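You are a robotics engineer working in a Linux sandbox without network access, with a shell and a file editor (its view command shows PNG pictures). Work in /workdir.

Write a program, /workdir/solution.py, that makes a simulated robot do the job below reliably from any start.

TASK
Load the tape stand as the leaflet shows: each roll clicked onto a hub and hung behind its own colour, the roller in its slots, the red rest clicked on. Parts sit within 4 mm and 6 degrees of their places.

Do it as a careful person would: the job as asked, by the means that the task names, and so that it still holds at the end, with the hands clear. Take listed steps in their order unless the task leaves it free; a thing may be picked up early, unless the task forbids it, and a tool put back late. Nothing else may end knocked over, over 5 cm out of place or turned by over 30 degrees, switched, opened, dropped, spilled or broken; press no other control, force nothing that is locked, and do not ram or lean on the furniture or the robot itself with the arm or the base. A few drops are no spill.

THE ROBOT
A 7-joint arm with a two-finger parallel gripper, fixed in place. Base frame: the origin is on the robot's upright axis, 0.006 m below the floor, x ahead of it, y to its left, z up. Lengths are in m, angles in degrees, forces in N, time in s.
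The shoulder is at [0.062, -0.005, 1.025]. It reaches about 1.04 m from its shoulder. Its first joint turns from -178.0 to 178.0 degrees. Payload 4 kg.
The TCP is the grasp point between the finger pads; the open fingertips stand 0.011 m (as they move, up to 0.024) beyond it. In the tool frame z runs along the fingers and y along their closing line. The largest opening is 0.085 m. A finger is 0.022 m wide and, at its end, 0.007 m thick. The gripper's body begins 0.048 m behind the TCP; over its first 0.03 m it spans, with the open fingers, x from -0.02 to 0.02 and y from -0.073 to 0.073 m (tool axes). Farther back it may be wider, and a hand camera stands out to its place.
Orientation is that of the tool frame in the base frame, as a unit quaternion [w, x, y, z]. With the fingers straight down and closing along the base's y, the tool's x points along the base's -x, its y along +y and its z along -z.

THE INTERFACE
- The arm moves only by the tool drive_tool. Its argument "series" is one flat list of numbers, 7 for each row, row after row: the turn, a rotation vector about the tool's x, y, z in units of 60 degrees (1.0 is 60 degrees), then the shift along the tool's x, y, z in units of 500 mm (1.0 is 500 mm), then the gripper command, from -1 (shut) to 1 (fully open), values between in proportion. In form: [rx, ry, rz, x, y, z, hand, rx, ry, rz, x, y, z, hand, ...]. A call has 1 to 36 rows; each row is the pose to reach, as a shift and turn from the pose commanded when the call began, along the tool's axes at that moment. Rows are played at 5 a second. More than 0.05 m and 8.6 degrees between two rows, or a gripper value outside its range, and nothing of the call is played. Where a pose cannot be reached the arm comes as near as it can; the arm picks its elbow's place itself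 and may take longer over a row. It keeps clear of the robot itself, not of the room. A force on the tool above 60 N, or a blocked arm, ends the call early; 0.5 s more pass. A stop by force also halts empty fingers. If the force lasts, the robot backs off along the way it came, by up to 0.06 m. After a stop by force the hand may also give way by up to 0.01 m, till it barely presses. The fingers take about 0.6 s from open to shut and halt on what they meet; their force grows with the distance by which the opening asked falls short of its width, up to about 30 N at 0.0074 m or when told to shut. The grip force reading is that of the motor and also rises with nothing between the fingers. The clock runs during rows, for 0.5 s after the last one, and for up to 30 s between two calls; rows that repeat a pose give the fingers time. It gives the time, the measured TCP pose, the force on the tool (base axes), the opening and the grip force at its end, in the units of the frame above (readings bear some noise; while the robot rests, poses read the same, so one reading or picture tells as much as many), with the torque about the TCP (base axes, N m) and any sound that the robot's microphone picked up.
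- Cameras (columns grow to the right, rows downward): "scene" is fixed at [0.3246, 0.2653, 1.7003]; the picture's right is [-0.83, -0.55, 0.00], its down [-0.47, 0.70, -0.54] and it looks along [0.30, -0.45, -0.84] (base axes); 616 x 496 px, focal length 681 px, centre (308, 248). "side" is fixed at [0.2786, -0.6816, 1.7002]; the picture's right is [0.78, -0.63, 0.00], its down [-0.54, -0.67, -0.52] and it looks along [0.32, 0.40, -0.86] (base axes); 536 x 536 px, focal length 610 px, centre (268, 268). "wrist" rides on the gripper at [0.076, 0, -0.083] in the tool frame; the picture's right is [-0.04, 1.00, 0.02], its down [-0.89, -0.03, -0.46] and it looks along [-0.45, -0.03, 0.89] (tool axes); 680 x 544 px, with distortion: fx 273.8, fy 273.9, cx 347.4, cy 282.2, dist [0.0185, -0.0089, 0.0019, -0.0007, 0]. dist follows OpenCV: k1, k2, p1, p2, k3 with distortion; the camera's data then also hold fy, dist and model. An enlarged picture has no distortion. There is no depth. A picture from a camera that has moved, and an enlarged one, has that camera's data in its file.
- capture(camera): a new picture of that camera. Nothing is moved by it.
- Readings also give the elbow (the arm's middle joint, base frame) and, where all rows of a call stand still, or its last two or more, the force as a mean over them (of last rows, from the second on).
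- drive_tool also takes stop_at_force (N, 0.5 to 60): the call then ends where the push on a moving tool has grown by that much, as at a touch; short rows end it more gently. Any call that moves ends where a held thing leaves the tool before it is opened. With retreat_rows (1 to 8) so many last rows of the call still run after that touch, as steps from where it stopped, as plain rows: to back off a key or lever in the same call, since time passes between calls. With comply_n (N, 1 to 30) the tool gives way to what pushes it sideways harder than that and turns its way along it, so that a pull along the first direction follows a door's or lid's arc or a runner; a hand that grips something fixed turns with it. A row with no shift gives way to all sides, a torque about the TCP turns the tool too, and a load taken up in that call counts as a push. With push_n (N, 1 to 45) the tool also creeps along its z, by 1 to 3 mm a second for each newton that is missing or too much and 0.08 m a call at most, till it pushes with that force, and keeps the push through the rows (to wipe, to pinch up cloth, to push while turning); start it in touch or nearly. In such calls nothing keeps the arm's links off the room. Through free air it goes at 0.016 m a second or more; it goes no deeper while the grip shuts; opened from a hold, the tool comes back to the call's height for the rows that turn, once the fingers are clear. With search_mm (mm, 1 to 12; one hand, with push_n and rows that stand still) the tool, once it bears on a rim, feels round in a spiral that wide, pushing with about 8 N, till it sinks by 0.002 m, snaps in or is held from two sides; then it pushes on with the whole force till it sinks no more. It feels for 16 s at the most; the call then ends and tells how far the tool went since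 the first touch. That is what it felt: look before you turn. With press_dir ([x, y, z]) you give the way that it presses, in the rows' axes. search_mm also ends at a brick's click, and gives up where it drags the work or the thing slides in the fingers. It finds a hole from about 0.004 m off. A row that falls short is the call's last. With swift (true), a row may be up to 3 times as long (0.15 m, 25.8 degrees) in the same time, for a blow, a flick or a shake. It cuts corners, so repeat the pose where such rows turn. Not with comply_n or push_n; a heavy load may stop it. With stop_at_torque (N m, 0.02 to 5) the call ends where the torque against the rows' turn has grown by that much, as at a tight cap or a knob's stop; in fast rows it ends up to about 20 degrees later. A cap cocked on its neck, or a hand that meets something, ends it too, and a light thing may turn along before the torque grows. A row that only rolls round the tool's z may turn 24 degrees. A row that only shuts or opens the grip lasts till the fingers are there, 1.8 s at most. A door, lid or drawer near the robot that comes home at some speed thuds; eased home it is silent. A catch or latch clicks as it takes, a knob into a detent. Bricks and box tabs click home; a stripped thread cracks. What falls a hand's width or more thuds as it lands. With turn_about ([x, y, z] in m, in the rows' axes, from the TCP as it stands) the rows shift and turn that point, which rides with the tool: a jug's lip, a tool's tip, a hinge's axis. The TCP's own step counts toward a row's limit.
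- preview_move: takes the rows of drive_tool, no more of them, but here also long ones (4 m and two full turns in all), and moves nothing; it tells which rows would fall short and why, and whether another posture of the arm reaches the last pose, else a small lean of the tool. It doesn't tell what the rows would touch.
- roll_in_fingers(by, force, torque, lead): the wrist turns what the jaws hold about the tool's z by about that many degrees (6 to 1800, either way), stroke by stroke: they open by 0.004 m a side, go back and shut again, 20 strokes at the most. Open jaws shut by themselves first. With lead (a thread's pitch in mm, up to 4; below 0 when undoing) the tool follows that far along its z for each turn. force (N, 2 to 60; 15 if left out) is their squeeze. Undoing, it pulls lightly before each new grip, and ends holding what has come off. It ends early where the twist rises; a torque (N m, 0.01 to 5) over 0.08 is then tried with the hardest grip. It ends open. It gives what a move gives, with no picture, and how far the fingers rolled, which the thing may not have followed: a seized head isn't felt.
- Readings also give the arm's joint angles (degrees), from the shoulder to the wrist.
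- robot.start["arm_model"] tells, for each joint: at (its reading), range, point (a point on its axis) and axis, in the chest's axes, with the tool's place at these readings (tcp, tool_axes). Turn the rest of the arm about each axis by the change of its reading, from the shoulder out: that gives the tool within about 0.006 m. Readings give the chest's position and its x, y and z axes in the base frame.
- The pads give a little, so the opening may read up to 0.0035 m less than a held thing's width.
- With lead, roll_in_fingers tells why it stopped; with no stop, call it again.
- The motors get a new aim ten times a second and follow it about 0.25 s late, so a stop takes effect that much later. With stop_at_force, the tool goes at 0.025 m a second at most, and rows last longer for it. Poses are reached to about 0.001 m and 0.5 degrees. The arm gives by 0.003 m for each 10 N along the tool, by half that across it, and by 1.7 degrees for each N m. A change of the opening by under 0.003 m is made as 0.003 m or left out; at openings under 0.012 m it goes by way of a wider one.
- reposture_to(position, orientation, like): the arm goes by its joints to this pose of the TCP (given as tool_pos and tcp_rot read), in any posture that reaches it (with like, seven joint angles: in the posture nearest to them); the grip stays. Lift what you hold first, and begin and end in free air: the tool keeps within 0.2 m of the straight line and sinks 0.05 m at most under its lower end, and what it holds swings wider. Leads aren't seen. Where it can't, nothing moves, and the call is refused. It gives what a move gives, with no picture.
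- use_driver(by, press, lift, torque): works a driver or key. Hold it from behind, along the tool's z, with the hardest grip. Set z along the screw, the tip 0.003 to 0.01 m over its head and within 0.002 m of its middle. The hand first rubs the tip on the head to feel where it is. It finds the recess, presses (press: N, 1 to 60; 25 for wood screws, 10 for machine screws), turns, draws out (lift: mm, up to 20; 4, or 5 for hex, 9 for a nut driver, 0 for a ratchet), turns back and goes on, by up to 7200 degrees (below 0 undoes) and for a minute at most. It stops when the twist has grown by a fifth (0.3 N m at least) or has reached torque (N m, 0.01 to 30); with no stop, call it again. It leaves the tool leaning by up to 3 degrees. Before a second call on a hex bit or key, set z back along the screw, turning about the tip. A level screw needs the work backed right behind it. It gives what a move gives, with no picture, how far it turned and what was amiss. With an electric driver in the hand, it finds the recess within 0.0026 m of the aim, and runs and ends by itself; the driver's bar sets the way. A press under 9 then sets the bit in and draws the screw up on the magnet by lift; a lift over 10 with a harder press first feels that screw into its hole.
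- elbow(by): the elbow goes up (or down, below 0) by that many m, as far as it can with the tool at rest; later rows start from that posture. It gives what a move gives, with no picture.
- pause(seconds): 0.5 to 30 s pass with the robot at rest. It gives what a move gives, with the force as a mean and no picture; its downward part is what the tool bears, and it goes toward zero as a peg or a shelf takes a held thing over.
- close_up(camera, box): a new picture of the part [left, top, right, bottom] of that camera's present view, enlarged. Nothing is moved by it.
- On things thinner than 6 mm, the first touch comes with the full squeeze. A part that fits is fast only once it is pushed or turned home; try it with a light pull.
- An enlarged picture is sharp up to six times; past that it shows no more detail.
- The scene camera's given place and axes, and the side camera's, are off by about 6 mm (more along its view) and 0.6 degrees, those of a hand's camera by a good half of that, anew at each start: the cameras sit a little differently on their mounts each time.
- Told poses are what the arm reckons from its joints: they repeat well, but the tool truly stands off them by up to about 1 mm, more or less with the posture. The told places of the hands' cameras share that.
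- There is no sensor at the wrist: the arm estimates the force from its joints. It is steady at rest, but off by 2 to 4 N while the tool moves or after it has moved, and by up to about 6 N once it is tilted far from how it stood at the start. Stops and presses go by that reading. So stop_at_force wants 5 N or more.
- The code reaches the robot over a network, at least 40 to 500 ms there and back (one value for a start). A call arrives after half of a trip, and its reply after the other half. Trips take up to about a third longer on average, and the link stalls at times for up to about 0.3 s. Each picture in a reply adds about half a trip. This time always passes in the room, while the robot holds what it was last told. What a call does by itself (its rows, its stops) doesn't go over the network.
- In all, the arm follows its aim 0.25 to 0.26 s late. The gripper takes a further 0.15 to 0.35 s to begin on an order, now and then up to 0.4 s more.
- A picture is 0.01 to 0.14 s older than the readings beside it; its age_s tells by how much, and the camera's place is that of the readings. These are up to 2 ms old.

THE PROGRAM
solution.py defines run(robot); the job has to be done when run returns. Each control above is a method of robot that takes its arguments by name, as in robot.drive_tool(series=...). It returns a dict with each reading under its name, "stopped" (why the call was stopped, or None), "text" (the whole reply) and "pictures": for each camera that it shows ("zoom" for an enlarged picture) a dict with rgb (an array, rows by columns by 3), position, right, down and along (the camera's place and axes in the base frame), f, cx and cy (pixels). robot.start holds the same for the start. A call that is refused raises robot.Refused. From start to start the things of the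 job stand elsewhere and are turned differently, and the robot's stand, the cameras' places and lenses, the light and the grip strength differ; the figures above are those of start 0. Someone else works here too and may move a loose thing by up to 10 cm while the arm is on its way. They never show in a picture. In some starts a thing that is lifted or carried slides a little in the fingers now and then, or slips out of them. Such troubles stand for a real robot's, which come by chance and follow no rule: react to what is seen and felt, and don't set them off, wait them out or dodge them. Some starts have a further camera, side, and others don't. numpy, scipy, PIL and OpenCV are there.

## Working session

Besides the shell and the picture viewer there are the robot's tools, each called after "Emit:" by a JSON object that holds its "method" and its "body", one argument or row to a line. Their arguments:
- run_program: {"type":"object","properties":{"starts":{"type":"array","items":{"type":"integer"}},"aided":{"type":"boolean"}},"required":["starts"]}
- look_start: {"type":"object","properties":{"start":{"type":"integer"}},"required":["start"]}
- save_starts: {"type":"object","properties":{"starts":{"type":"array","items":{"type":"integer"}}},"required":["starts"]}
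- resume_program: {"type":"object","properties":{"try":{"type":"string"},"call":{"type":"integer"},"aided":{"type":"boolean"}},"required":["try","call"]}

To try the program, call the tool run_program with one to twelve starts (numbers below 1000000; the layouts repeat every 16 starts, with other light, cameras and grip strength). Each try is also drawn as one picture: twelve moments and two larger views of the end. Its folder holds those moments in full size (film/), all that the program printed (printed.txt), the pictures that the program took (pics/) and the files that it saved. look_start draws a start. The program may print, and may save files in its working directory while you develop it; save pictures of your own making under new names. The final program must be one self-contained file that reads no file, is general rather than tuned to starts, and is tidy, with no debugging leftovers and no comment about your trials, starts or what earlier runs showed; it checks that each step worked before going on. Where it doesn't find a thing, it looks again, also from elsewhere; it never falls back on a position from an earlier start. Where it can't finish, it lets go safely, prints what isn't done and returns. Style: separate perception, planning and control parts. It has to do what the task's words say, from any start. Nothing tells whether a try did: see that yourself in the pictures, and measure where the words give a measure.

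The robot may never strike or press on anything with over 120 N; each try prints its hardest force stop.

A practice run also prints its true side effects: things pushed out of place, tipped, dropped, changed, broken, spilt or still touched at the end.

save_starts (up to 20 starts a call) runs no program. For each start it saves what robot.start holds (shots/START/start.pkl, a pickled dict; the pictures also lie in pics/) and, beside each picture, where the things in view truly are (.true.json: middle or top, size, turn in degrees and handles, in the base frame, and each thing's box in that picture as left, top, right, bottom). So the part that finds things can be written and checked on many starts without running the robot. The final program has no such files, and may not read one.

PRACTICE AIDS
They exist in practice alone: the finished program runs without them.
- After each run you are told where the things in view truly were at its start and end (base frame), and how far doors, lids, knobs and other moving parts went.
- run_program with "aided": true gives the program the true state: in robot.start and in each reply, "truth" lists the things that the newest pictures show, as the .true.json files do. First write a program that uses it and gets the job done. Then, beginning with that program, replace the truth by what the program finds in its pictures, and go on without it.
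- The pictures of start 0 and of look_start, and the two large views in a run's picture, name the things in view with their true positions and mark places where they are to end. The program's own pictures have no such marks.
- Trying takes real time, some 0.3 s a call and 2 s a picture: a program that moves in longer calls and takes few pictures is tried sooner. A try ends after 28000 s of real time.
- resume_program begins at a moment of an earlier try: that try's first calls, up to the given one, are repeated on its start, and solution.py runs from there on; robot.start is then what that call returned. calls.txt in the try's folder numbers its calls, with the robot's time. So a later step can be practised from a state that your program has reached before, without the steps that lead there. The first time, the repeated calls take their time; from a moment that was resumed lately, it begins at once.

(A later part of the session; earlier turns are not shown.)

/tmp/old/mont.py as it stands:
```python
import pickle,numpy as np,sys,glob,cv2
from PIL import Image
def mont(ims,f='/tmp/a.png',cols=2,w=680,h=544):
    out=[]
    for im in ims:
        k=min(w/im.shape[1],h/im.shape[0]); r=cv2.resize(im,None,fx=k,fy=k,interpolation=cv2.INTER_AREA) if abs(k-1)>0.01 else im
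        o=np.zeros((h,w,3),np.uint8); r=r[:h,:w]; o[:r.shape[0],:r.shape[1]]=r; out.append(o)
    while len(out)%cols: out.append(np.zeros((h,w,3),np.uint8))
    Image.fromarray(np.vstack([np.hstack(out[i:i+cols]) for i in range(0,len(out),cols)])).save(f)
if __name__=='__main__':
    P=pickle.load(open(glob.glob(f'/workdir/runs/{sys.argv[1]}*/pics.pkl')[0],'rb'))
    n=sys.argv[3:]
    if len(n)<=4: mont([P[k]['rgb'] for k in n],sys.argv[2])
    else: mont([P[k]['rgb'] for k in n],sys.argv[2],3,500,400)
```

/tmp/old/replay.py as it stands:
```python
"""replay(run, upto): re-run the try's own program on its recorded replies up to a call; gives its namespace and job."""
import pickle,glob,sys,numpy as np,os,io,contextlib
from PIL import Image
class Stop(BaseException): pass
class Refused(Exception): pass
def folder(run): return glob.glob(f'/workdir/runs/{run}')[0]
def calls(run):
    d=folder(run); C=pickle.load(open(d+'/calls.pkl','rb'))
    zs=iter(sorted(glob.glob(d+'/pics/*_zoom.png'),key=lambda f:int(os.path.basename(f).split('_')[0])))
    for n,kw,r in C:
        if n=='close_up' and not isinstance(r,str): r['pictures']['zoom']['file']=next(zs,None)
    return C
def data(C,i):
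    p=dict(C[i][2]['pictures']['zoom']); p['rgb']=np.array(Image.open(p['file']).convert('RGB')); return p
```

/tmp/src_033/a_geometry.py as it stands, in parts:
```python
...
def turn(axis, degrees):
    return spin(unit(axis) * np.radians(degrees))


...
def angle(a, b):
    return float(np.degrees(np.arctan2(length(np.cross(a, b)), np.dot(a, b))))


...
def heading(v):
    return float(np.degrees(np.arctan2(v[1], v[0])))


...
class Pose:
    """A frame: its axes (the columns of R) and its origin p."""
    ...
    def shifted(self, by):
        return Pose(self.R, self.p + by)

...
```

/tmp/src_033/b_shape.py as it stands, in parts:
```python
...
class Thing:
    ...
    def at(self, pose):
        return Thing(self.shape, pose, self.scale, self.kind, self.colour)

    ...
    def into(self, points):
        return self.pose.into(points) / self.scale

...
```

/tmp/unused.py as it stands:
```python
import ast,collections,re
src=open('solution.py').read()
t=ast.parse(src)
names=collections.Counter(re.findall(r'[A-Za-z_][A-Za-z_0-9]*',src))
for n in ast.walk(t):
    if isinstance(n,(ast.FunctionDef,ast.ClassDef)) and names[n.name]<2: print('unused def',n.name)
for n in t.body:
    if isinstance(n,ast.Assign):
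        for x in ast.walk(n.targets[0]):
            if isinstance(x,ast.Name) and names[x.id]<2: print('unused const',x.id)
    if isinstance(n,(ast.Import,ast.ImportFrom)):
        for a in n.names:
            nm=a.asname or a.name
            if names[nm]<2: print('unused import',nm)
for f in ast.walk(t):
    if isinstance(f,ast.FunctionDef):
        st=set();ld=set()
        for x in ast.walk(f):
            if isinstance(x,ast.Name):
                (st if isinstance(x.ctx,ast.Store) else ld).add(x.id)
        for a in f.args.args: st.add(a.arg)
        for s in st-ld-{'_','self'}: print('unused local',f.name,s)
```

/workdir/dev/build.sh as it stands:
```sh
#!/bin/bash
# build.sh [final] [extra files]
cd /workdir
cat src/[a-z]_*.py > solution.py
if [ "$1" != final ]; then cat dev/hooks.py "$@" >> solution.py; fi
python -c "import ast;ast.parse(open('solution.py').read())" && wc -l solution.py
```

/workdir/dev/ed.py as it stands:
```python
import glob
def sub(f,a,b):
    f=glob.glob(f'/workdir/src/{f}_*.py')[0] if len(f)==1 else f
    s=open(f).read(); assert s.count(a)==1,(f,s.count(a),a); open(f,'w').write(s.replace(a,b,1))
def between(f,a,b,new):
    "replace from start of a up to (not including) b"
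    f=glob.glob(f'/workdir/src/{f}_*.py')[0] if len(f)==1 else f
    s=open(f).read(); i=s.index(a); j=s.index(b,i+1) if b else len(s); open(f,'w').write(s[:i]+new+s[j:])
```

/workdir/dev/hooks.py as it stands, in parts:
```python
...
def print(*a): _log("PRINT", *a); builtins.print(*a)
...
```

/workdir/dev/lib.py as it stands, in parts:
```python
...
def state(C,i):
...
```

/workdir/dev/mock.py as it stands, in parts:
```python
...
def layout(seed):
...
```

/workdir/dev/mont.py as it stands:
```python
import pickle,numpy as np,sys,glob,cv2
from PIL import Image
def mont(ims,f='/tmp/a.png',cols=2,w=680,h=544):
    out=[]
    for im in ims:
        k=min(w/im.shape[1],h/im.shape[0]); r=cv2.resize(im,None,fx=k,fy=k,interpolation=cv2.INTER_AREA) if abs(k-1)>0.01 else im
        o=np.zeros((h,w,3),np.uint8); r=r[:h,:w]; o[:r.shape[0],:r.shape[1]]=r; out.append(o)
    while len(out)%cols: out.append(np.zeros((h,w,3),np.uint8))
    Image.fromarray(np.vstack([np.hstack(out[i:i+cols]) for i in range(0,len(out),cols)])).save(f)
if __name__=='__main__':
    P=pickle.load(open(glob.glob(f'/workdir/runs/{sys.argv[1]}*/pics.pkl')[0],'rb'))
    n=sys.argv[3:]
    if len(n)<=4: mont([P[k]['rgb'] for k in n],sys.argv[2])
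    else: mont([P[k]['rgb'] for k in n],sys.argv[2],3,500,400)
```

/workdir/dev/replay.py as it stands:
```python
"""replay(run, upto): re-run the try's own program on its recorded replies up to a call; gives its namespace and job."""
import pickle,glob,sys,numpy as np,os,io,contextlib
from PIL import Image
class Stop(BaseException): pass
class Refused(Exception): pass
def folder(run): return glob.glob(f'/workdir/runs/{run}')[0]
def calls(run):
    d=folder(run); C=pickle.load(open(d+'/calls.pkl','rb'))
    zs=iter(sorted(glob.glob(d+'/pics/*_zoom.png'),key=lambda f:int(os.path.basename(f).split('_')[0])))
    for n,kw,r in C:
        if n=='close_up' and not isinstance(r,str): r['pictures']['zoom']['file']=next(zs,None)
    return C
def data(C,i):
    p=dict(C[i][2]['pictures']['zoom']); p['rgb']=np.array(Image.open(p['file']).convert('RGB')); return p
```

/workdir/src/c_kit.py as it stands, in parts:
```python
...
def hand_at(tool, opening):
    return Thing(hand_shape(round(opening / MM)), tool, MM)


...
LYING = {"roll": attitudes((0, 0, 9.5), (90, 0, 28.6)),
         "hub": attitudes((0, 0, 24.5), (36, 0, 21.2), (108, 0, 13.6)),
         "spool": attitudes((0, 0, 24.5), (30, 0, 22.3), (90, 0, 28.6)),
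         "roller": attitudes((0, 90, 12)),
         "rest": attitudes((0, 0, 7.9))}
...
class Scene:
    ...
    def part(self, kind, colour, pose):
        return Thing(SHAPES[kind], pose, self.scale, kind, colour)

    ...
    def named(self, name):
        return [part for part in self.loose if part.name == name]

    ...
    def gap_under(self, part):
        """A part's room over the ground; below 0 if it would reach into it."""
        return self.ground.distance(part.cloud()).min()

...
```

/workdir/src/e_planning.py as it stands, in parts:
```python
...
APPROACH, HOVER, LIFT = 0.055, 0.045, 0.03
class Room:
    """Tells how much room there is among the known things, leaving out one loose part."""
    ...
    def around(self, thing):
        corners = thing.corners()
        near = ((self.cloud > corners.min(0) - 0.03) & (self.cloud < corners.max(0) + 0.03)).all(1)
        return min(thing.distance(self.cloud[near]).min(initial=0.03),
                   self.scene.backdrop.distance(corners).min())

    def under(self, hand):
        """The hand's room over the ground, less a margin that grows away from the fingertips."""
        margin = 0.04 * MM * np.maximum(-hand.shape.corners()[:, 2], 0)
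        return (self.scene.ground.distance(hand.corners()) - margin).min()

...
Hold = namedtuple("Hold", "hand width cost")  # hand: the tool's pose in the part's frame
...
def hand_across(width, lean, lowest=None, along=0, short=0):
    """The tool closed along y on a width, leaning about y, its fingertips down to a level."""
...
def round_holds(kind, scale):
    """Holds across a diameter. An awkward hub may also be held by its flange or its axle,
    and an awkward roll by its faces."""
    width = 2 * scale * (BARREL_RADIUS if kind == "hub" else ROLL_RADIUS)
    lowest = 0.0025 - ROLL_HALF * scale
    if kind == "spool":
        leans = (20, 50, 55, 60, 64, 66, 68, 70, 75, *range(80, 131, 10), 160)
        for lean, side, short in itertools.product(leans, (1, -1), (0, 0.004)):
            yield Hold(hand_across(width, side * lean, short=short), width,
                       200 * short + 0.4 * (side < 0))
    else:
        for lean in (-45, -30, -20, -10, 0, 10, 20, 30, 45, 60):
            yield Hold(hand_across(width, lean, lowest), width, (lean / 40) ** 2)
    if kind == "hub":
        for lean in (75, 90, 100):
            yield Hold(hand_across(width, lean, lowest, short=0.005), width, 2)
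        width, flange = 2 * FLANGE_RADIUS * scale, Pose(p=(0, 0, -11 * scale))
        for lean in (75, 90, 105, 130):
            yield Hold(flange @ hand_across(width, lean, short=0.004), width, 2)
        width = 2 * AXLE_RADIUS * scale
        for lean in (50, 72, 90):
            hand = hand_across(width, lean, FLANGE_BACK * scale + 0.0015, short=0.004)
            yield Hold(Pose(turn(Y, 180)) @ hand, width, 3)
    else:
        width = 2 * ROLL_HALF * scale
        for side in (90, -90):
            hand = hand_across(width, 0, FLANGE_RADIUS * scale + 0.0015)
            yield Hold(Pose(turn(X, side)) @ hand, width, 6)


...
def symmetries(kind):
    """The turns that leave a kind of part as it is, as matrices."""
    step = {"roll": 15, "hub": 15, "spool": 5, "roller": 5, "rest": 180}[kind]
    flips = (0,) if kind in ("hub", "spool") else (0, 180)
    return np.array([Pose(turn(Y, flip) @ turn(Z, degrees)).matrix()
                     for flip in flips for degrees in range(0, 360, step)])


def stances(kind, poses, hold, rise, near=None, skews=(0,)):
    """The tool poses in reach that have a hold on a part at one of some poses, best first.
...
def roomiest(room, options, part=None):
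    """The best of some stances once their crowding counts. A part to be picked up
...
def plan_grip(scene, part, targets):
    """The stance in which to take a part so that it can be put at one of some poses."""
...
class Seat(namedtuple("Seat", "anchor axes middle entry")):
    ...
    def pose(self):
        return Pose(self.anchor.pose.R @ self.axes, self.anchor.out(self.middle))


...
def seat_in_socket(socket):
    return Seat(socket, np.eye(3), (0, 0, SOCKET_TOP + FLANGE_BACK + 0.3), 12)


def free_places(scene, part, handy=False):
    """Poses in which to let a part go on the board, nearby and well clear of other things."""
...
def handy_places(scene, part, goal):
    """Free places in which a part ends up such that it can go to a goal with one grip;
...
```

```bash
cd /workdir/dev; export OMP_NUM_THREADS=1; cat > hubcase.py <<'EOF'
import lib
from lib import *
C=calls('046_start12')
for i in (31,157,184):
    o=state(C,i); sc=o.scene
    hubs=[h for h in sc.named('hub') if angle(h.pose.z,Z)>20]
    if not hubs: print(i,'no hub',[t.name for t in sc.loose]); continue
    hub=hubs[0]
    room=Room(sc,hub)
    seat = max((seat_in_socket(socket) for socket in sc.sockets[::-1]), key=lambda seat: room.around(hub.at(seat.pose.shifted(0.02 * Z))))
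    print(i,'hub',sc.stand.into(hub.pose.p).round(),heading(hub.pose.z),angle(hub.pose.z,Z),'seat',sc.stand.into(seat.pose.p).round())
    P=handy_places(sc,hub,seat.pose)
    print([(tuple(sc.stand.into(p.p).round()[:2]),round(heading(p.z))) for p in P])
    for hold in round_holds('hub',hub.scale):
        picks=stances('hub',[hub.pose],hold,LIFT); places=stances('hub',P,hold,HOVER)
        a=roomiest(room,picks,hub); b=roomiest(room,places)
        print(round(hold.width*1e3,1),round(angle(hold.hand.z,-Z)),len(picks),a.cost,len(places),b.cost)
EOF
python hubcase.py
```

```text
31 hub [ 44. 169.  14.] -174.9129555787238 107.85963456360074 seat [-45. 192.  25.]
[((np.float64(0.0), np.float64(160.0)), 140), ((np.float64(0.0), np.float64(160.0)), -130), ((np.float64(30.0), np.float64(160.0)), 5), ((np.float64(30.0), np.float64(160.0)), 50), ((np.float64(30.0), np.float64(160.0)), 95), ((np.float64(30.0), np.float64(160.0)), 140), ((np.float64(30.0), np.float64(160.0)), -40), ((np.float64(-60.0), np.float64(-160.0)), 5), ((np.float64(-60.0), np.float64(-160.0)), -175), ((np.float64(-60.0), np.float64(-160.0)), -130), ((np.float64(-30.0), np.float64(-160.0)), 5), ((np.float64(-30.0), np.float64(-160.0)), -175)]
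23.8 45 4 inf 194 0.04869594388526495
23.8 30 0 inf 282 0.011919755378319418
23.8 20 0 inf 280 0.08175227056507439
23.8 10 0 inf 290 0.2129082217280806
23.8 0 0 inf 300 0.4197737850918485
23.8 10 0 inf 262 0.31062151320659526
23.8 20 0 inf 236 0.18625679489865898
23.8 30 0 inf 218 0.0397007130244071
23.8 45 4 inf 168 0.026267363800797493
23.8 60 12 inf 144 0.1819364243750354
23.8 75 16 inf 108 0.48596589895017156
23.8 90 16 inf 60 0.952580079933277
23.8 100 14 inf 32 1.5053229193011444
34.3 75 16 inf 104 inf
34.3 90 16 inf 60 inf
34.3 105 6 inf 14 inf
34.3 130 0 inf 0 inf
7.6 130 0 inf 0 inf
7.6 108 6 inf 8 inf
7.6 90 18 inf 68 infTraceback (most recent call last):
  File "/workdir/dev/hubcase.py", line 5, in <module>
    o=state(C,i); sc=o.scene
  File "/workdir/dev/lib.py", line 17, in state
    s=C[i][2]['state']; o=St(); o.pic=Picture(data(C,i),P4(s['br']),P4(s['cor']),s['opening']); o.tool=P4(s['tool']); o.opening=s['opening']; o.who=s['who']; o.truth=C[i][2].get('truth'); o.br=P4(s['br']); o.scene=o.load=o.held=None
      ~~~~~~~^^^^^^^^^
KeyError: 'state'
```

```bash
cd /workdir/dev; export OMP_NUM_THREADS=1; sed -i 's/for i in (31,157,184)/for i in (156,183)/; s/    print(\[(tuple.*/    print([(*sc.stand.into(p.p).round()[:2].astype(int).tolist(),round(heading(p.z))) for p in P])/' hubcase.py; cat >> hubcase.py <<'EOF'
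        for nm,L in (('pick',picks),('place',places)):
          if L and np.isinf((a if nm=='pick' else b).cost):
            out=[]
            for s in L[:8]:
                hands=[hand_at(s.tool,hold.width)]+[hand_at(s.tool.shifted(-k*s.tool.z),s.opening) for k in (0,.015,.035,APPROACH)]
                out.append((round(angle(s.tool.z,-Z)),round(min(room.under(h) for h in hands[:2])*1e3,1),round(min(room.around(h) for h in hands)*1e3,1)))
            print('     ',nm,[tuple(map(float,x)) for x in out])
EOF
python hubcase.py
```

```text
156 hub [ 44. 168.  14.] -174.91121652320982 107.93837316343051 seat [-45. 363.  25.]
[(0, 160, 140), (0, 160, -130), (30, 160, 5), (30, 160, 50), (30, 160, 95), (30, 160, 140), (30, 160, -175), (30, 160, -130), (30, 160, -85), (30, 160, -40), (0, 240, 50), (0, 240, 95)]
23.8 45 4 inf 214 0.04869594388526495
      pick [(69.0, -12.8, 0.8), (69.0, -27.0, -18.9), (69.0, -11.4, 1.2), (69.0, -26.3, -18.9)]
23.8 30 0 inf 302 0.011919755378319418
23.8 20 0 inf 300 0.08175227056507439
23.8 10 0 inf 298 0.23331817638515057
23.8 0 0 inf 302 0.4197737850918485
23.8 10 0 inf 264 0.31062151320659526
23.8 20 0 inf 248 0.16972287753552223
23.8 30 0 inf 242 0.04735020938836716
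23.8 45 4 inf 170 0.026267363800797493
      pick [(69.0, -44.6, 0.8), (69.0, -44.6, -18.9), (69.0, -44.6, 1.2), (69.0, -44.6, -18.9)]
23.8 60 12 inf 140 0.2026813563696689
      pick [(56.0, -21.5, 4.5), (56.0, -21.3, -19.5), (50.0, -19.0, 14.0), (56.0, -21.5, 5.9), (56.0, -21.3, -19.6), (65.0, -24.1, -8.8), (65.0, -31.0, -19.4), (50.0, -18.9, -10.7)]
23.8 75 16 inf 100 0.48596589895017156
      pick [(36.0, -4.1, 28.7), (36.0, -4.1, -4.3), (44.0, -9.4, 25.3), (44.0, -9.4, -14.1), (36.0, -3.8, 30.0), (36.0, -3.8, -2.2), (44.0, -8.3, 25.7), (44.0, -8.3, -14.1)]
23.8 90 16 inf 58 0.9655878763676436
      pick [(23.0, -2.0, 28.2), (35.0, -7.6, 28.2), (35.0, -7.6, -14.3), (23.0, -2.0, 5.5), (23.0, -1.8, 28.2), (48.0, -15.3, -19.4), (48.0, -11.9, 9.3), (35.0, -6.5, 28.2)]
23.8 100 14 inf 36 1.3063586663787374
      pick [(30.0, -5.7, 30.0), (17.0, 0.1, 27.0), (30.0, -5.7, -15.4), (17.0, 0.1, 5.5), (44.0, -11.2, -19.6), (44.0, -10.4, 9.2), (30.0, -4.6, 30.0), (17.0, 0.2, 27.0)]
34.3 75 16 inf 98 inf
      pick [(36.0, -0.7, 19.3), (36.0, -0.7, 3.6), (44.0, -7.1, 24.7), (44.0, -7.1, -14.5), (36.0, -0.7, 20.2), (36.0, -0.7, 4.9), (44.0, -6.2, 24.7), (44.0, -6.2, -12.9)]
      place [(39.0, -0.5, 25.1), (39.0, -0.5, -11.8), (39.0, -0.5, 6.9), (39.0, -0.5, 9.6), (39.0, -0.5, -9.4), (39.0, -0.5, 20.3), (41.0, -4.0, 25.5), (41.0, -4.0, -19.2)]
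34.3 90 16 inf 58 inf
      pick [(23.0, 1.0, 16.7), (35.0, -5.6, 23.3), (35.0, -5.6, -16.7), (23.0, 1.0, 3.3), (23.0, 0.9, 20.2), (48.0, -14.4, -19.4), (48.0, -11.0, 6.4), (35.0, -4.8, 23.3)]
      place [(54.0, -1.3, -7.2), (55.0, -4.8, 10.8), (55.0, -6.9, -19.3), (55.0, -4.8, 5.3), (54.0, -1.3, 10.8), (54.0, -1.3, -16.5), (55.0, -4.8, 3.7), (55.0, -5.1, -19.4)]
34.3 105 6 inf 18 inf
      pick [(29.0, -3.2, -14.8), (29.0, -3.2, 20.3), (29.0, -2.5, -14.3), (29.0, -2.5, 20.3), (43.0, -9.1, -17.6), (43.0, -7.5, -17.6)]
      place [(69.0, -14.8, -26.8), (70.0, -13.4, -12.8), (70.0, -32.3, -18.7), (70.0, -13.4, -2.6), (70.0, -32.3, -19.6), (70.0, -14.4, -13.7), (70.0, -20.0, -24.2), (69.0, -9.0, -4.9)]
34.3 130 0 inf 0 inf
7.6 130 0 inf 0 inf
7.6 108 6 0.14090268819508664 8 inf
      place [(72.0, -65.1, -19.1), (72.0, -65.1, -11.0), (72.0, -65.1, -14.1), (72.0, -65.1, -28.0), (72.0, -65.1, -19.1), (72.0, -65.1, -11.0), (72.0, -65.1, -14.1), (72.0, -65.1, -28.0)]
7.6 90 18 0.10245947668266572 70 inf
      place [(54.0, -35.3, -13.8), (54.0, -35.3, -18.5), (54.0, -29.5, -2.0), (54.0, -35.3, -8.3), (55.0, -59.7, -19.6), (55.0, -40.8, -11.7), (55.0, -40.8, -7.6), (55.0, -40.8, -19.5)]
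183 hub [ 30. 159.  14.] -178.14173567736492 107.66364531975027 seat [-45. 363.  25.]
[(0, 160, 140), (0, 160, -130), (30, 160, 5), (30, 160, 50), (30, 160, 95), (30, 160, 140), (30, 160, -175), (30, 160, -130), (30, 160, -85), (30, 160, -40), (0, 240, 50), (0, 240, 95)]
23.8 45 6 inf 214 0.04869594388526495
      pick [(68.0, -12.8, -5.3), (68.0, -11.3, -5.3), (68.0, -24.4, -19.1), (64.0, -8.0, -0.5), (68.0, -24.3, -19.0), (64.0, -7.5, -0.2)]
23.8 30 0 inf 302 0.011919755378319418
23.8 20 0 inf 300 0.08175227056507439
23.8 10 0 inf 298 0.23331817638515057
23.8 0 0 inf 302 0.4197737850918485
23.8 10 0 inf 264 0.31062151320659526
23.8 20 0 inf 248 0.16972287753552223
23.8 30 0 inf 242 0.04735020938836716
23.8 45 6 inf 170 0.026267363800797493
      pick [(68.0, -43.9, -5.3), (68.0, -43.9, -19.1), (68.0, -43.9, -5.3), (64.0, -39.6, -0.5), (68.0, -43.9, -19.0), (64.0, -39.6, -0.2)]
23.8 60 10 inf 140 0.2026813563696689
      pick [(50.0, -8.9, 12.5), (56.0, -14.5, 6.7), (56.0, -14.6, -19.2), (50.0, -8.5, 12.8), (56.0, -14.5, 7.8), (56.0, -14.5, -19.2), (64.0, -22.6, -8.7), (64.0, -30.7, -19.3)]
23.8 75 16 inf 100 0.48596589895017156
      pick [(36.0, -4.0, 23.9), (36.0, -4.0, -7.9), (44.0, -9.3, 21.0), (44.0, -9.3, -18.4), (36.0, -3.7, 27.0), (36.0, -3.7, -7.2), (44.0, -8.2, 21.5), (44.0, -8.1, -19.2)]
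23.8 90 16 inf 58 0.9655878763676436
      pick [(23.0, -1.9, 26.4), (34.0, -7.4, 30.0), (34.0, -7.4, -10.9), (23.0, -1.9, -3.7), (23.0, -1.7, 29.1), (34.0, -6.4, 30.0), (48.0, -15.2, -14.1), (48.0, -11.8, 15.6)]
23.8 100 12 inf 36 1.3063586663787374
      pick [(16.0, 0.2, 30.0), (30.0, -5.5, 30.0), (30.0, -5.5, -16.2), (44.0, -11.1, -19.3), (44.0, -10.3, 15.1), (16.0, 0.4, 30.0), (30.0, -4.5, 30.0), (30.0, -4.5, -16.1)]
34.3 75 16 inf 98 inf
      pick [(36.0, -0.7, 20.1), (36.0, -0.7, -6.0), (44.0, -7.1, 28.5), (44.0, -7.1, -11.6), (36.0, -0.7, 21.7), (36.0, -0.7, -5.6), (44.0, -6.2, 28.5), (44.0, -6.2, -11.6)]
      place [(39.0, -0.5, 25.1), (39.0, -0.5, -11.8), (39.0, -0.5, 6.9), (39.0, -0.5, 9.6), (39.0, -0.5, -9.4), (39.0, -0.5, 20.3), (41.0, -4.0, 25.5), (41.0, -4.0, -19.2)]
34.3 90 16 0.9096773859473585 58 inf
      place [(54.0, -1.3, -7.2), (55.0, -4.8, 10.8), (55.0, -6.9, -19.3), (55.0, -4.8, 5.3), (54.0, -1.3, 10.8), (54.0, -1.3, -16.5), (55.0, -4.8, 3.7), (55.0, -5.1, -19.4)]
34.3 105 8 1.2764297216414455 18 inf
      place [(69.0, -14.8, -26.8), (70.0, -13.4, -12.8), (70.0, -32.3, -18.7), (70.0, -13.4, -2.6), (70.0, -32.3, -19.6), (70.0, -14.4, -13.7), (70.0, -20.0, -24.2), (69.0, -9.0, -4.9)]
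34.3 130 0 inf 0 inf
7.6 130 0 inf 0 inf
7.6 108 8 0.021909196374271203 8 inf
      place [(72.0, -65.1, -19.1), (72.0, -65.1, -11.0), (72.0, -65.1, -14.1), (72.0, -65.1, -28.0), (72.0, -65.1, -19.1), (72.0, -65.1, -11.0), (72.0, -65.1, -14.1), (72.0, -65.1, -28.0)]
7.6 90 18 0.09905628808962276 70 inf
      place [(54.0, -35.3, -13.8), (54.0, -35.3, -18.5), (54.0, -29.5, -2.0), (54.0, -35.3, -8.3), (55.0, -59.7, -19.6), (55.0, -40.8, -11.7), (55.0, -40.8, -7.6), (55.0, -40.8, -19.5)]
```

```bash
cd /workdir/dev; export OMP_NUM_THREADS=1; cat > hubsweep.py <<'EOF'
from mock import *
def go(seed):
    try: sc=layout(seed)
    except ValueError: return None
    g=np.random.default_rng(seed+999); S=sc.stand
    i=g.integers(3); so=sc.sockets[i]
    sc.loose=[t for t in sc.loose if t.kind!='hub']+[sc.part('hub',None,seat_in_socket(s).pose) for s in sc.sockets if s is not so]
    w=1+seed%4//2; A_,h=LYING['hub'][w]
    for _ in range(300):
        t=sc.part('hub',None,Pose(turn(Z,g.uniform(0,360))@A_@turn(Z,g.uniform(0,360)),so.out(turn(Z,g.uniform(0,360))@(g.uniform(30,100),0,h))))
        if Room(sc).around(t)>0.004 and abs(sc.gap_under(t))<0.0008: break
    t=t.at(t.pose.shifted(g.uniform(-.0005,.0005)*Z)); sc.loose.append(t)
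    t0=time.process_time(); seat=seat_in_socket(so)
    if plan_grip(sc,t,[seat.pose]): r='direct'
    else:
        P=handy_places(sc,t,seat.pose); gr=P and plan_grip(sc,t,P)
        r='handy' if gr else 'free' if plan_grip(sc,t,free_places(sc,t)) else 'none'
    return w,r,round(Room(sc,t).around(t)*1e3),time.process_time()-t0
if __name__=='__main__':
    from multiprocessing import Pool; import collections
    with Pool(2) as p: R=[r for r in p.map(go,range(int(sys.argv[1])),1) if r]
    print(sorted(collections.Counter(r[:2] for r in R).items()), 'cpu max',max(r[3] for r in R))
    print('room of those without a good grip',sorted((r[0],r[1],r[2]) for r in R if r[1] in('free','none')))
EOF
time python hubsweep.py 120
python - <<'EOF'
from ed import *
sub('e','''        for lean in (75, 90, 100):
            yield Hold(hand_across(width, lean, lowest, short=0.005), width, 2)
''','''        for lean, short in itertools.product((75, 90, 100, 106), (0.005, 0.007)):
            yield Hold(hand_across(width, lean, lowest, short=short), width, 400 * short)
''')
sub('e','{"roll": 15, "hub": 15, "spool": 5,','{"roll": 15, "hub": 5, "spool": 5,')
EOF
time python hubsweep.py 120
```

```text
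[((1, 'direct'), 60), ((2, 'direct'), 2), ((2, 'free'), 10), ((2, 'handy'), 48)] cpu max 2.4730311689999986
room of those without a good grip [(2, 'free', 4), (2, 'free', 5), (2, 'free', 7), (2, 'free', 8), (2, 'free', 11), (2, 'free', 11), (2, 'free', 11), (2, 'free', 18), (2, 'free', 20), (2, 'free', 30)]
[((1, 'direct'), 60), ((2, 'direct'), 4), ((2, 'free'), 2), ((2, 'handy'), 54)] cpu max 7.008186075999994
room of those without a good grip [(2, 'free', 5), (2, 'free', 8)]
real	0m58.254s
user	1m53.223s
sys	0m0.152s

real	2m20.742s
user	4m38.200s
sys	0m0.123s
```

```bash
cd /workdir; dev/build.sh
```

```text
2266 solution.py
```

Emit:
{"method": "run_program", "body": {
  "starts": [12,3],
  "aided": true
}}

```text
start 12: the program ran to its end; ended at 513 s after 331 calls; force stops 0; side effects: none; picture: runs/047_start12/film.png
truly, at the start (base frame, m): tape hub middle [0.653, 0.067, 0.844], turned 18.0 degrees; tape hub middle [0.614, 0.17, 0.847], turned -85.0 degrees; tape hub middle [0.607, 0.251, 0.847], turned -85.0 degrees; guide roller middle [0.652, -0.362, 0.838], turned 5.0 degrees; pink marking tape roll middle [0.733, 0.269, 0.833], turned -19.0 degrees; green marking tape roll middle [0.746, 0.115, 0.833], turned -160.0 degrees; orange marking tape roll middle [0.716, 0.202, 0.833], turned -172.0 degrees; red tape rest middle [0.773, -0.408, 0.831], turned 44.0 degrees
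truly, at the end (base frame, m): tape hub middle [0.727, -0.147, 0.877], turned 5.0 degrees; tape hub middle [0.721, -0.086, 0.877], turned 5.0 degrees; tape hub middle [0.716, -0.024, 0.877], turned -175.0 degrees; guide roller middle [0.668, -0.092, 0.864], turned 5.0 degrees; pink marking tape roll middle [0.716, -0.024, 0.877], turned 5.0 degrees; green marking tape roll middle [0.721, -0.086, 0.877], turned -175.0 degrees; orange marking tape roll middle [0.727, -0.147, 0.877], turned -175.0 degrees; red tape rest middle [0.638, -0.094, 0.868], turned -85.0 degrees; tape stand base middle [0.681, -0.09, 0.855], turned -85.0 degrees; tape stand parts board middle [0.695, -0.088, 0.824], turned -85.0 degrees; tape stand leaflet middle [0.96, -0.149, 0.955], turned -86.0 degrees
The tape stand is loaded.

start 3: the program ran to its end; ended at 503 s after 312 calls; force stops 0; side effects: none; picture: runs/047_start3/film.png
truly, at the start (base frame, m): tape hub middle [0.589, -0.037, 0.75], turned -113.0 degrees; tape hub middle [0.568, 0.067, 0.749], turned 42.0 degrees; tape hub middle [0.591, 0.111, 0.75], turned -91.0 degrees; guide roller middle [0.575, -0.447, 0.741], turned -1.0 degrees; pink marking tape roll middle [0.699, -0.062, 0.736], turned 101.0 degrees; green marking tape roll middle [0.68, 0.044, 0.736], turned 134.0 degrees; orange marking tape roll middle [0.688, 0.116, 0.736], turned -47.0 degrees; red tape rest middle [0.679, -0.478, 0.735], turned -131.0 degrees
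truly, at the end (base frame, m): tape hub middle [0.663, -0.26, 0.777], turned 179.0 degrees; tape hub middle [0.663, -0.204, 0.777], turned 179.0 degrees; tape hub middle [0.665, -0.148, 0.777], turned 179.0 degrees; guide roller middle [0.615, -0.203, 0.764], turned 179.0 degrees; pink marking tape roll middle [0.665, -0.148, 0.777], turned 179.0 degrees; green marking tape roll middle [0.663, -0.204, 0.777], turned 179.0 degrees; orange marking tape roll middle [0.663, -0.26, 0.777], turned -1.0 degrees; red tape rest middle [0.587, -0.203, 0.768], turned -91.0 degrees; tape stand base middle [0.626, -0.204, 0.756], turned -91.0 degrees; tape stand parts board middle [0.639, -0.204, 0.728], turned -91.0 degrees; tape stand leaflet middle [0.899, -0.306, 0.839], turned -93.0 degrees
The tape stand is loaded.
```

```bash
cd /workdir; grep -v "plan_grip" runs/047_start12/log.txt | cut -c1-170 | sed -n 5,30p; grep -n "hub" runs/046_start12/log.txt | head -4 | cut -c1-170; cat dev/hooks.py | head -60
```

```text
[20 41s] === STEP pink
[25 50s] identify OK 3 sup 0.93 roll/pink [ 82.8 352.2   9. ] tilt 0.0 hd 48.1 ERR [-1.   0.2  0.4] Ttilt 0 cpu 0.1
[26 50s] identify OK 3 sup 0.92 roll/green [ 82.5 197.4   9. ] tilt 0.0 hd -27.9 ERR [-0.5  0.1  0.4] Ttilt 0 cpu 0.1
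[27 50s] identify OK 3 sup 0.93 roll/orange [ 60.1 286.3   9. ] tilt 0.0 hd -19.5 ERR [-0.7 -0.3  0.4] Ttilt 0 cpu 0.1
[28 50s] identify OK 5 sup 0.83 hub/ [-43.4 344.7  24.9] tilt 0.0 hd 172.1 ERR [-0.1 -0.5  2.2] Ttilt 0 cpu 0.2
[29 50s] identify OK 5 sup 0.81 hub/ [-43.4 263.8  24.8] tilt 0.0 hd 176.1 ERR [ 0.1 -0.1  2.2] Ttilt 0 cpu 0.2
[30 50s] identify OK 5 sup 0.84 hub/ [-14.2 158.   19.7] tilt 36.2 hd -38.2 ERR [-0.3  0.2  0.1] Ttilt 36 cpu 0.2
[31 50s] identify no 2 sup -0.68 roller/ [-63.5  -3.5  11. ] tilt 90.1 hd -96.8 ERR [-34.  263.9  -2.6] Ttilt 90 cpu 0.3
[31 50s] surveyed ['pink', 'green', 'orange', 'hub', 'hub', 'hub'] cpu 8.8
[35 66s] identify OK 1 sup 0.89 hub/ [-14.  157.4  19.7] tilt 35.9 hd -37.8 ERR [-0.  -0.4  0.1] Ttilt 36 cpu 0.2
[40 74s] feel [0.3 0.3 0.2] 0.36deg F [ 1.7  3.  -0.5]
[41 75s] closed 23.7 F [ 0.4  2.6 -2.3]
[42 77s] plan_placing cost 0.5 tilt 20 camhd -30 hold [-5.5  0.  19.5] open 38 skew 0 q [ 17.  36.   0.  95.  24.  38. -65.] cpu 0.1
[46 83s] load sup 0.89 slid [0.4 0.1 1.6] 0.9deg hub/ [-66.9 199.4  66.6] tilt 1.2 hd 140.2 ERR [-0.5 -0.3  1. ] Ttilt 1 w 23.7 cpu 0.4
[47 83s] seat sup 0.86 [-0.8 -0.6  0.8] [-0. -0. -0.]
[49 87s] feel [-0.4  0.5  0.1] 0.19deg F [-0.2 -0.5 -4.8]
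[53 93s] feel [-0.2  0.6 -0. ] 0.61deg F [ 0.5  0.  -1.7]
[54 93s] load sup 0.89 slid [-0.2 -0.3  0.2] 0.3deg hub/ [-44.3 183.   24. ] tilt 0.5 hd 89.5 ERR [-0.5  0.4  1.3] Ttilt 0 w 23.7 cpu 0.4
[57 97s] seated True sup 0.93 [-1.1 -0.1  0.8] hub/ [-44.4 182.7  24.2] tilt 0.2 hd 159.7 ERR [-0.5  0.1  1.6] Ttilt 0
[62 105s] identify OK 1 sup 0.94 roll/pink [ 82.9 352.7   9. ] tilt 0.0 hd -72.9 ERR [-1.   0.8  0.4] Ttilt 0 cpu 0.2
[66 111s] feel [-0.2 -0.2  0.4] 0.24deg F [-0.7  0.4 -0.6]
[67 113s] closed 53.6 F [-1.   0.2 -1. ]
[68 114s] plan_placing cost 0.0 tilt 10 camhd 5 hold [-2.2  0.  15. ] open 68 skew 0 q [ 27.  42.   0.  80.   5.  49. -25.] cpu 0.0
[72 120s] load sup 0.92 slid [-0.   0.4  0.9] 0.0deg roll/pink [-73.7 345.2  67. ] tilt 0.1 hd 141.2 ERR [-0.3  0.4  0.4] Ttilt 0 w 53.6 cpu 0.3
[73 120s] seat sup 0.91 [-0.6 -0.9  0.6] [ 0.  -0.2  0. ]
[75 124s] feel [ 0.1 -0.3  0.9] 0.56deg F [ 1.   1.2 -1. ]
9:[28 50s] identify OK 5 sup 0.83 hub/ [-42.8 344.7  25. ] tilt 0.0 hd -4.1 ERR [-0.2 -0.5  2.8] Ttilt 0 cpu 0.2
10:[29 50s] identify OK 5 sup 0.84 hub/ [-42.8 263.8  25. ] tilt 0.0 hd -174.7 ERR [ 0.1 -0.1  2.7] Ttilt 0 cpu 0.2
11:[30 50s] identify OK 5 sup 0.83 hub/ [ 41.5 160.7  13.5] tilt 107.9 hd 179.8 ERR [-0.5  0.9  1.3] Ttilt 108 cpu 0.2
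13:[31 50s] surveyed ['pink', 'green', 'orange', 'hub', 'hub', 'hub'] cpu 8.6

# ---------------- dev hooks ----------------
import pickle, time, traceback
np.set_printoptions(precision=1, suppress=True, linewidth=200)
_G = {"job": None, "truth": {}, "n": 0, "t": 0}
_L = []
import builtins
def _log(*a): _L.append(" ".join(map(str, (f"[{_G['n']} {_G['t']:.0f}s]", *a))))
def print(*a): _log("PRINT", *a); builtins.print(*a)
def _d(t):
    if t is None: return "None"
    sc = _G["job"].scene
    a = axis_of(t); p = t.pose.p * 1e3
    if sc: p = sc.stand.pose.into(t.pose.p) * 1e3; a = sc.stand.pose.R.T @ a
    s = f"{t.kind or 'fix'}/{t.colour or ''} {p} tilt {angle(a, Z):.1f} hd {heading(a):.1f}"
    if t.kind == "rest": s += f" up {angle(t.pose.z, Z):.1f}"
    T = [x for x in _G["truth"] or [] if t.name and t.name in x["name"]]
    if T:
        x = min(T, key=lambda x: length(t.pose.p - x["centre"]))
        s += f" ERR {(t.pose.p - x['centre']) * 1e3} Ttilt {x.get('tilt')}"
    return s
def _th(t): return t and (t.kind, t.colour, t.pose.matrix())
def _state():
    j = _G["job"]; sc = j.scene
    return dict(cor=j.camera.correction.matrix(), br=j.camera.bracket.matrix(), tool=j.arm.tool.matrix(), opening=j.arm.opening, load=_th(j.arm.load),
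                who=[f.name for f in traceback.extract_stack()[-9:-3] if f.name != "g"],
                scene=sc and dict(stand=sc.stand.pose.matrix(), scale=sc.scale, loose=[_th(t) for t in sc.loose], placed=[_th(t) for t in sc.placed.values()], mounted=set(sc.clicked)))
class _Rec:
    def __init__(s, robot):
        s._r = robot; s.start = robot.start; s.Refused = robot.Refused; s.calls = [("start", {}, s._strip(robot.start))]
    def _strip(s, r):
        r = dict(r); r["pictures"] = {k: {a: b for a, b in v.items() if a != "rgb"} for k, v in (r.get("pictures") or {}).items()}; return r
    def __getattr__(s, name):
        def call(**kw):
            _G["n"] += 1
            try: r = getattr(s._r, name)(**kw)
            except s.Refused as e:
                s.calls.append((name, kw, str(e))); _log("REFUSED", name, e); raise
            s.calls.append((name, kw, s._strip(r)))
            if name == "close_up": s.calls[-1][2]["state"] = _state()
            _G["t"] = r.get("t", _G["t"])
            if r.get("pictures"): _G["truth"] = r.get("truth")
            else:
                ex = [l for l in r["text"].split("\n") if l and not l.startswith(("t:", "tool_pos", "tcp_rot", "contact_f", "wrist_t", "grip_", "joint", "elbow", "chest", "mean", "force"))]
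                ex = [l for l in ex if not re.match(r"(played|done|moved|ok)", l, re.I)]
                if r.get("stopped") or any(w in r["text"] for w in ("heard", "reach", "short")): _log("NOTE", name, [e[:70] for e in ex], "F", r["contact_force"], "w", r["grip_width"])
            return r
        return call
def _wrap(owner, name, after, before=None):
    f = owner[name] if isinstance(owner, dict) else getattr(owner, name)
    def g(*a, **k):
        if before: before(*a, **k)
        t = time.process_time(); r = f(*a, **k); _G["cpu"] = time.process_time() - t
        if after: after(r, *a, **k)
        return r
    if isinstance(owner, dict): owner[name] = g
    else: setattr(owner, name, g)
def _st(s):
    if s is None: return "None"
    return f"cost {s.cost:.1f} tilt {angle(s.tool.z, -Z):.0f} camhd {heading(s.tool.x):.0f} hold {s.hold.hand.p * 1e3} open {s.opening * 1e3:.0f} skew {s.skew} q {joints_for(s.tool.matrix())[0].round()} cpu {_G['cpu']:.1f}"
```

Emit:
{"method": "resume_program", "body": {
  "try": "046_start12",
  "call": 31,
  "aided": true
}}

```text
start 12: the program ran to its end; ended at 59 s after 0 calls; force stops 0; side effects: none; picture: runs/048_start12/film.png
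truly, at the start (base frame, m): tape hub middle [0.653, 0.067, 0.844], turned 18.0 degrees; tape hub middle [0.614, 0.17, 0.847], turned -85.0 degrees; tape hub middle [0.607, 0.251, 0.847], turned -85.0 degrees; guide roller middle [0.652, -0.362, 0.838], turned 5.0 degrees; pink marking tape roll middle [0.733, 0.269, 0.833], turned -19.0 degrees; green marking tape roll middle [0.746, 0.115, 0.833], turned -160.0 degrees; orange marking tape roll middle [0.716, 0.202, 0.833], turned -172.0 degrees; red tape rest middle [0.773, -0.408, 0.831], turned 44.0 degrees
truly, at the end (base frame, m): tape hub middle [0.708, 0.074, 0.837], turned 59.0 degrees; tape hub middle [0.614, 0.17, 0.847], turned -85.0 degrees; tape hub middle [0.607, 0.251, 0.847], turned -85.0 degrees; guide roller middle [0.652, -0.362, 0.838], turned 5.0 degrees; pink marking tape roll middle [0.733, 0.269, 0.833], turned -19.0 degrees; green marking tape roll middle [0.746, 0.115, 0.833], turned -160.0 degrees; orange marking tape roll middle [0.716, 0.202, 0.833], turned -172.0 degrees; red tape rest middle [0.773, -0.408, 0.831], turned 44.0 degrees; tape stand base middle [0.681, -0.09, 0.855], turned -85.0 degrees; tape stand parts board middle [0.695, -0.088, 0.824], turned -85.0 degrees
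Traceback (most recent call last):
  File "solution.py", line 2261, in run
    try: _run(rec)
         ~~~~^^^^^
  File "solution.py", line 2172, in run
    Job(robot).do()
    ~~~^^^^^^^
  File "solution.py", line 2225, in g
    t = time.process_time(); r = f(*a, **k); _G["cpu"] = time.process_time() - t
                                 ~^^^^^^^^^
  File "solution.py", line 1770, in __init__
    self.camera = Camera(robot, self.arm)
                  ~~~~~~^^^^^^^^^^^^^^^^^
  File "solution.py", line 1729, in __init__
    self.lens = robot.start["pictures"]["wrist"]
                ~~~~~~~~~~~~~~~~~~~~~~~^^^^^^^^^
KeyError: 'wrist'
```

```bash
cd /workdir; sed -n 18,36p runs/046_start12/calls.txt | cut -c1-80
```

```text
18 39.2 s reposture_to
19 40.5 s drive_tool
20 40.6 s close_up
21 44.8 s reposture_to
22 48.5 s reposture_to
23 49.7 s drive_tool
24 49.8 s close_up
25 51.2 s close_up
26 52.4 s close_up
27 53.9 s close_up
28 57.0 s close_up
29 57.3 s close_up
30 57.7 s close_up
31 59.0 s close_up
32 64.1 s reposture_to
33 65.3 s drive_tool
34 65.4 s close_up
35 68.9 s reposture_to
36 70.1 s drive_tool
```

Emit:
{"method": "resume_program", "body": {
  "try": "046_start12",
  "call": 24,
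  "aided": true
}}

```text
start 12: the program ran to its end; ended at 50 s after 0 calls; force stops 0; side effects: none; picture: runs/049_start12/film.png
truly, at the start (base frame, m): tape hub middle [0.653, 0.067, 0.844], turned 18.0 degrees; tape hub middle [0.614, 0.17, 0.847], turned -85.0 degrees; tape hub middle [0.607, 0.251, 0.847], turned -85.0 degrees; guide roller middle [0.652, -0.362, 0.838], turned 5.0 degrees; pink marking tape roll middle [0.733, 0.269, 0.833], turned -19.0 degrees; green marking tape roll middle [0.746, 0.115, 0.833], turned -160.0 degrees; orange marking tape roll middle [0.716, 0.202, 0.833], turned -172.0 degrees; red tape rest middle [0.773, -0.408, 0.831], turned 44.0 degrees
truly, at the end (base frame, m): tape hub middle [0.708, 0.074, 0.837], turned 59.0 degrees; tape hub middle [0.614, 0.17, 0.847], turned -85.0 degrees; tape hub middle [0.607, 0.251, 0.847], turned -85.0 degrees; guide roller middle [0.652, -0.362, 0.838], turned 5.0 degrees; pink marking tape roll middle [0.733, 0.269, 0.833], turned -19.0 degrees; green marking tape roll middle [0.746, 0.115, 0.833], turned -160.0 degrees; orange marking tape roll middle [0.716, 0.202, 0.833], turned -172.0 degrees; red tape rest middle [0.773, -0.408, 0.831], turned 44.0 degrees; tape stand base middle [0.681, -0.09, 0.855], turned -85.0 degrees; tape stand parts board middle [0.695, -0.088, 0.824], turned -85.0 degrees
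Traceback (most recent call last):
  File "solution.py", line 2261, in run
    try: _run(rec)
         ~~~~^^^^^
  File "solution.py", line 2172, in run
    Job(robot).do()
    ~~~^^^^^^^
  File "solution.py", line 2225, in g
    t = time.process_time(); r = f(*a, **k); _G["cpu"] = time.process_time() - t
                                 ~^^^^^^^^^
  File "solution.py", line 1770, in __init__
    self.camera = Camera(robot, self.arm)
                  ~~~~~~^^^^^^^^^^^^^^^^^
  File "solution.py", line 1729, in __init__
    self.lens = robot.start["pictures"]["wrist"]
                ~~~~~~~~~~~~~~~~~~~~~~~^^^^^^^^^
KeyError: 'wrist'
```

```bash
cd /workdir; cat > dev/resumed.py <<'EOF'
_run_resumed = run
def run(robot):
    robot.start["pictures"] = robot.capture(camera="wrist")["pictures"]
    _run_resumed(robot)
EOF
dev/build.sh dev/resumed.py
```

```text
2270 solution.py
```

Emit:
{"method": "resume_program", "body": {
  "try": "046_start12",
  "call": 24,
  "aided": true
}}

```text
start 12: the program ran to its end; ended at 703 s after 394 calls; force stops 0; side effects: none; picture: runs/050_start12/film.png
truly, at the start (base frame, m): tape hub middle [0.653, 0.067, 0.844], turned 18.0 degrees; tape hub middle [0.614, 0.17, 0.847], turned -85.0 degrees; tape hub middle [0.607, 0.251, 0.847], turned -85.0 degrees; guide roller middle [0.652, -0.362, 0.838], turned 5.0 degrees; pink marking tape roll middle [0.733, 0.269, 0.833], turned -19.0 degrees; green marking tape roll middle [0.746, 0.115, 0.833], turned -160.0 degrees; orange marking tape roll middle [0.716, 0.202, 0.833], turned -172.0 degrees; red tape rest middle [0.773, -0.408, 0.831], turned 44.0 degrees
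truly, at the end (base frame, m): tape hub middle [0.727, -0.147, 0.877], turned 5.0 degrees; tape hub middle [0.721, -0.085, 0.877], turned 5.0 degrees; tape hub middle [0.716, -0.024, 0.877], turned -175.0 degrees; guide roller middle [0.668, -0.091, 0.864], turned 5.0 degrees; pink marking tape roll middle [0.716, -0.024, 0.877], turned 5.0 degrees; green marking tape roll middle [0.721, -0.085, 0.877], turned -175.0 degrees; orange marking tape roll middle [0.727, -0.147, 0.877], turned 5.0 degrees; red tape rest middle [0.638, -0.093, 0.868], turned -85.0 degrees; tape stand base middle [0.681, -0.09, 0.855], turned -85.0 degrees; tape stand parts board middle [0.695, -0.088, 0.824], turned -85.0 degrees; tape stand leaflet middle [0.96, -0.149, 0.955], turned -86.0 degrees
Trying again: the hub could not go to its seat as it lay.
Trying again: the orange slipped out of the fingers.
The tape stand is loaded.
```

```bash
cd /workdir; grep -v "plan_grip" runs/050_start12/log.txt | cut -c1-170 | sed -n 11,36p; dev/build.sh final; python /tmp/unused.py; awk 'length>100' solution.py; grep -n "truth\|pickle\|open(" solution.py
```

```text
[29 96s] identify OK 5 sup 0.82 hub/ [ 41.3 160.7  13.5] tilt 107.9 hd 179.8 ERR [-0.5  0.9  1.3] Ttilt 108 cpu 0.2
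[30 96s] identify no 2 sup -0.64 roller/ [-67.9  -4.4  11.2] tilt 90.0 hd 85.9 ERR [-38.3 262.6  -2.1] Ttilt 90 cpu 0.3
[30 96s] surveyed ['pink', 'green', 'orange', 'hub', 'hub', 'hub'] cpu 10.4
[36 127s] identify OK 1 sup 0.86 hub/ [ 40.5 161.1  13.5] tilt 108.0 hd 179.9 ERR [-1.4  1.2  1.2] Ttilt 108 cpu 0.2
[41 134s] feel [ 0.2 -0.1 -0.4] 0.32deg F [-0.4 -0.4 -2.8]
[42 136s] closed 23.7 F [-0.3 -0.3 -2.3]
[43 137s] plan_placing cost 0.9 tilt 55 camhd 5 hold [-19.7   0.    4.4] open 38 skew 0 q [-43.  48.  -0. 100. -93.  45. 133.] cpu 0.0
[43 137s] plan_placing cost 0.9 tilt 55 camhd 5 hold [-19.7   0.    4.4] open 38 skew 0 q [-43.  48.  -0. 100. -93.  45. 133.] cpu 0.0
[48 147s] load sup 0.83 slid [ 1.   0.4 -0.2] 0.1deg hub/ [ -28.1 -152.6   65.9] tilt 36.1 hd -0.2 ERR [-0.4  0.6  1.6] Ttilt 36 w 23.7 cpu 0.4
[50 153s] feel [ 0.2 -0.1  1.7] 0.20deg F [-0.7 -4.9  1.1]
[52 156s] PRINT Trying again: the hub could not go to its seat as it lay.
[52 156s] === STEP pink
[59 168s] identify OK 1 sup 0.93 roll/pink [ 83.6 352.4   9.1] tilt 0.0 hd 153.6 ERR [-0.6  0.6  0.8] Ttilt 0 cpu 0.2
[63 174s] feel [-0.4 -0.  -0.5] 0.47deg F [-1.2  1.7 -1.1]
[64 176s] closed 53.6 F [-1.9  0.9  0. ]
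[65 178s] plan_placing cost 0.0 tilt 10 camhd 5 hold [-2.2  0.  14.9] open 68 skew 0 q [ 27.  42.   0.  80.   5.  49. -25.] cpu 0.0
[69 183s] load sup 0.92 slid [-0.7  0.6  0.2] 0.3deg roll/pink [-73.7 346.3  67.7] tilt 0.2 hd 27.0 ERR [-0.8  0.4  1.4] Ttilt 0 w 53.6 cpu 0.3
[70 183s] seat sup 0.93 [-0.2 -1.1  0.8] [-0.  -0.2 -0. ]
[72 187s] feel [ 0.2 -0.4  0.2] 0.36deg F [-0.5 -2.  -2.1]
[76 194s] NOTE drive_tool ['stopped in row 12: the force on the tool changed by as much as was ask'] F [-1.3, 0.5, 0.6] w 0.0536
[76 194s] feel [-0.7 -0.3  0.5] 0.26deg F [-1.3  0.5  0.6]
[77 194s] load sup 0.94 slid [ 0.3 -0.6 -0. ] 0.1deg roll/pink [-44.  345.7  24.9] tilt 0.3 hd 137.0 ERR [-0.1  0.5  1.6] Ttilt 0 w 53.6 cpu 0.3
[82 200s] NOTE drive_tool ['heard: snap'] F [-3.2, -2.4, 15.0] w 0.0536
[83 201s] press True (-0.1:-2,-0,3) (-0.1:-1,-1,6) (-0.1:-3,-2,9) (-0.4:-4,-2,13) (-1.2:-3,-2,15) (-1.1:-1,0,0)
[90 213s] identify OK 1 sup 0.94 spool/pink [-43.7 347.4  24. ] tilt 0.0 hd 126.1 ERR [-1.   1.1  1.7] Ttilt 0 cpu 1.0
[94 220s] feel [-0.7  0.  -0.2] 0.42deg F [ 0.7  2.6 -5.8]
2172 solution.py
unused def run
unused def __matmul__
```

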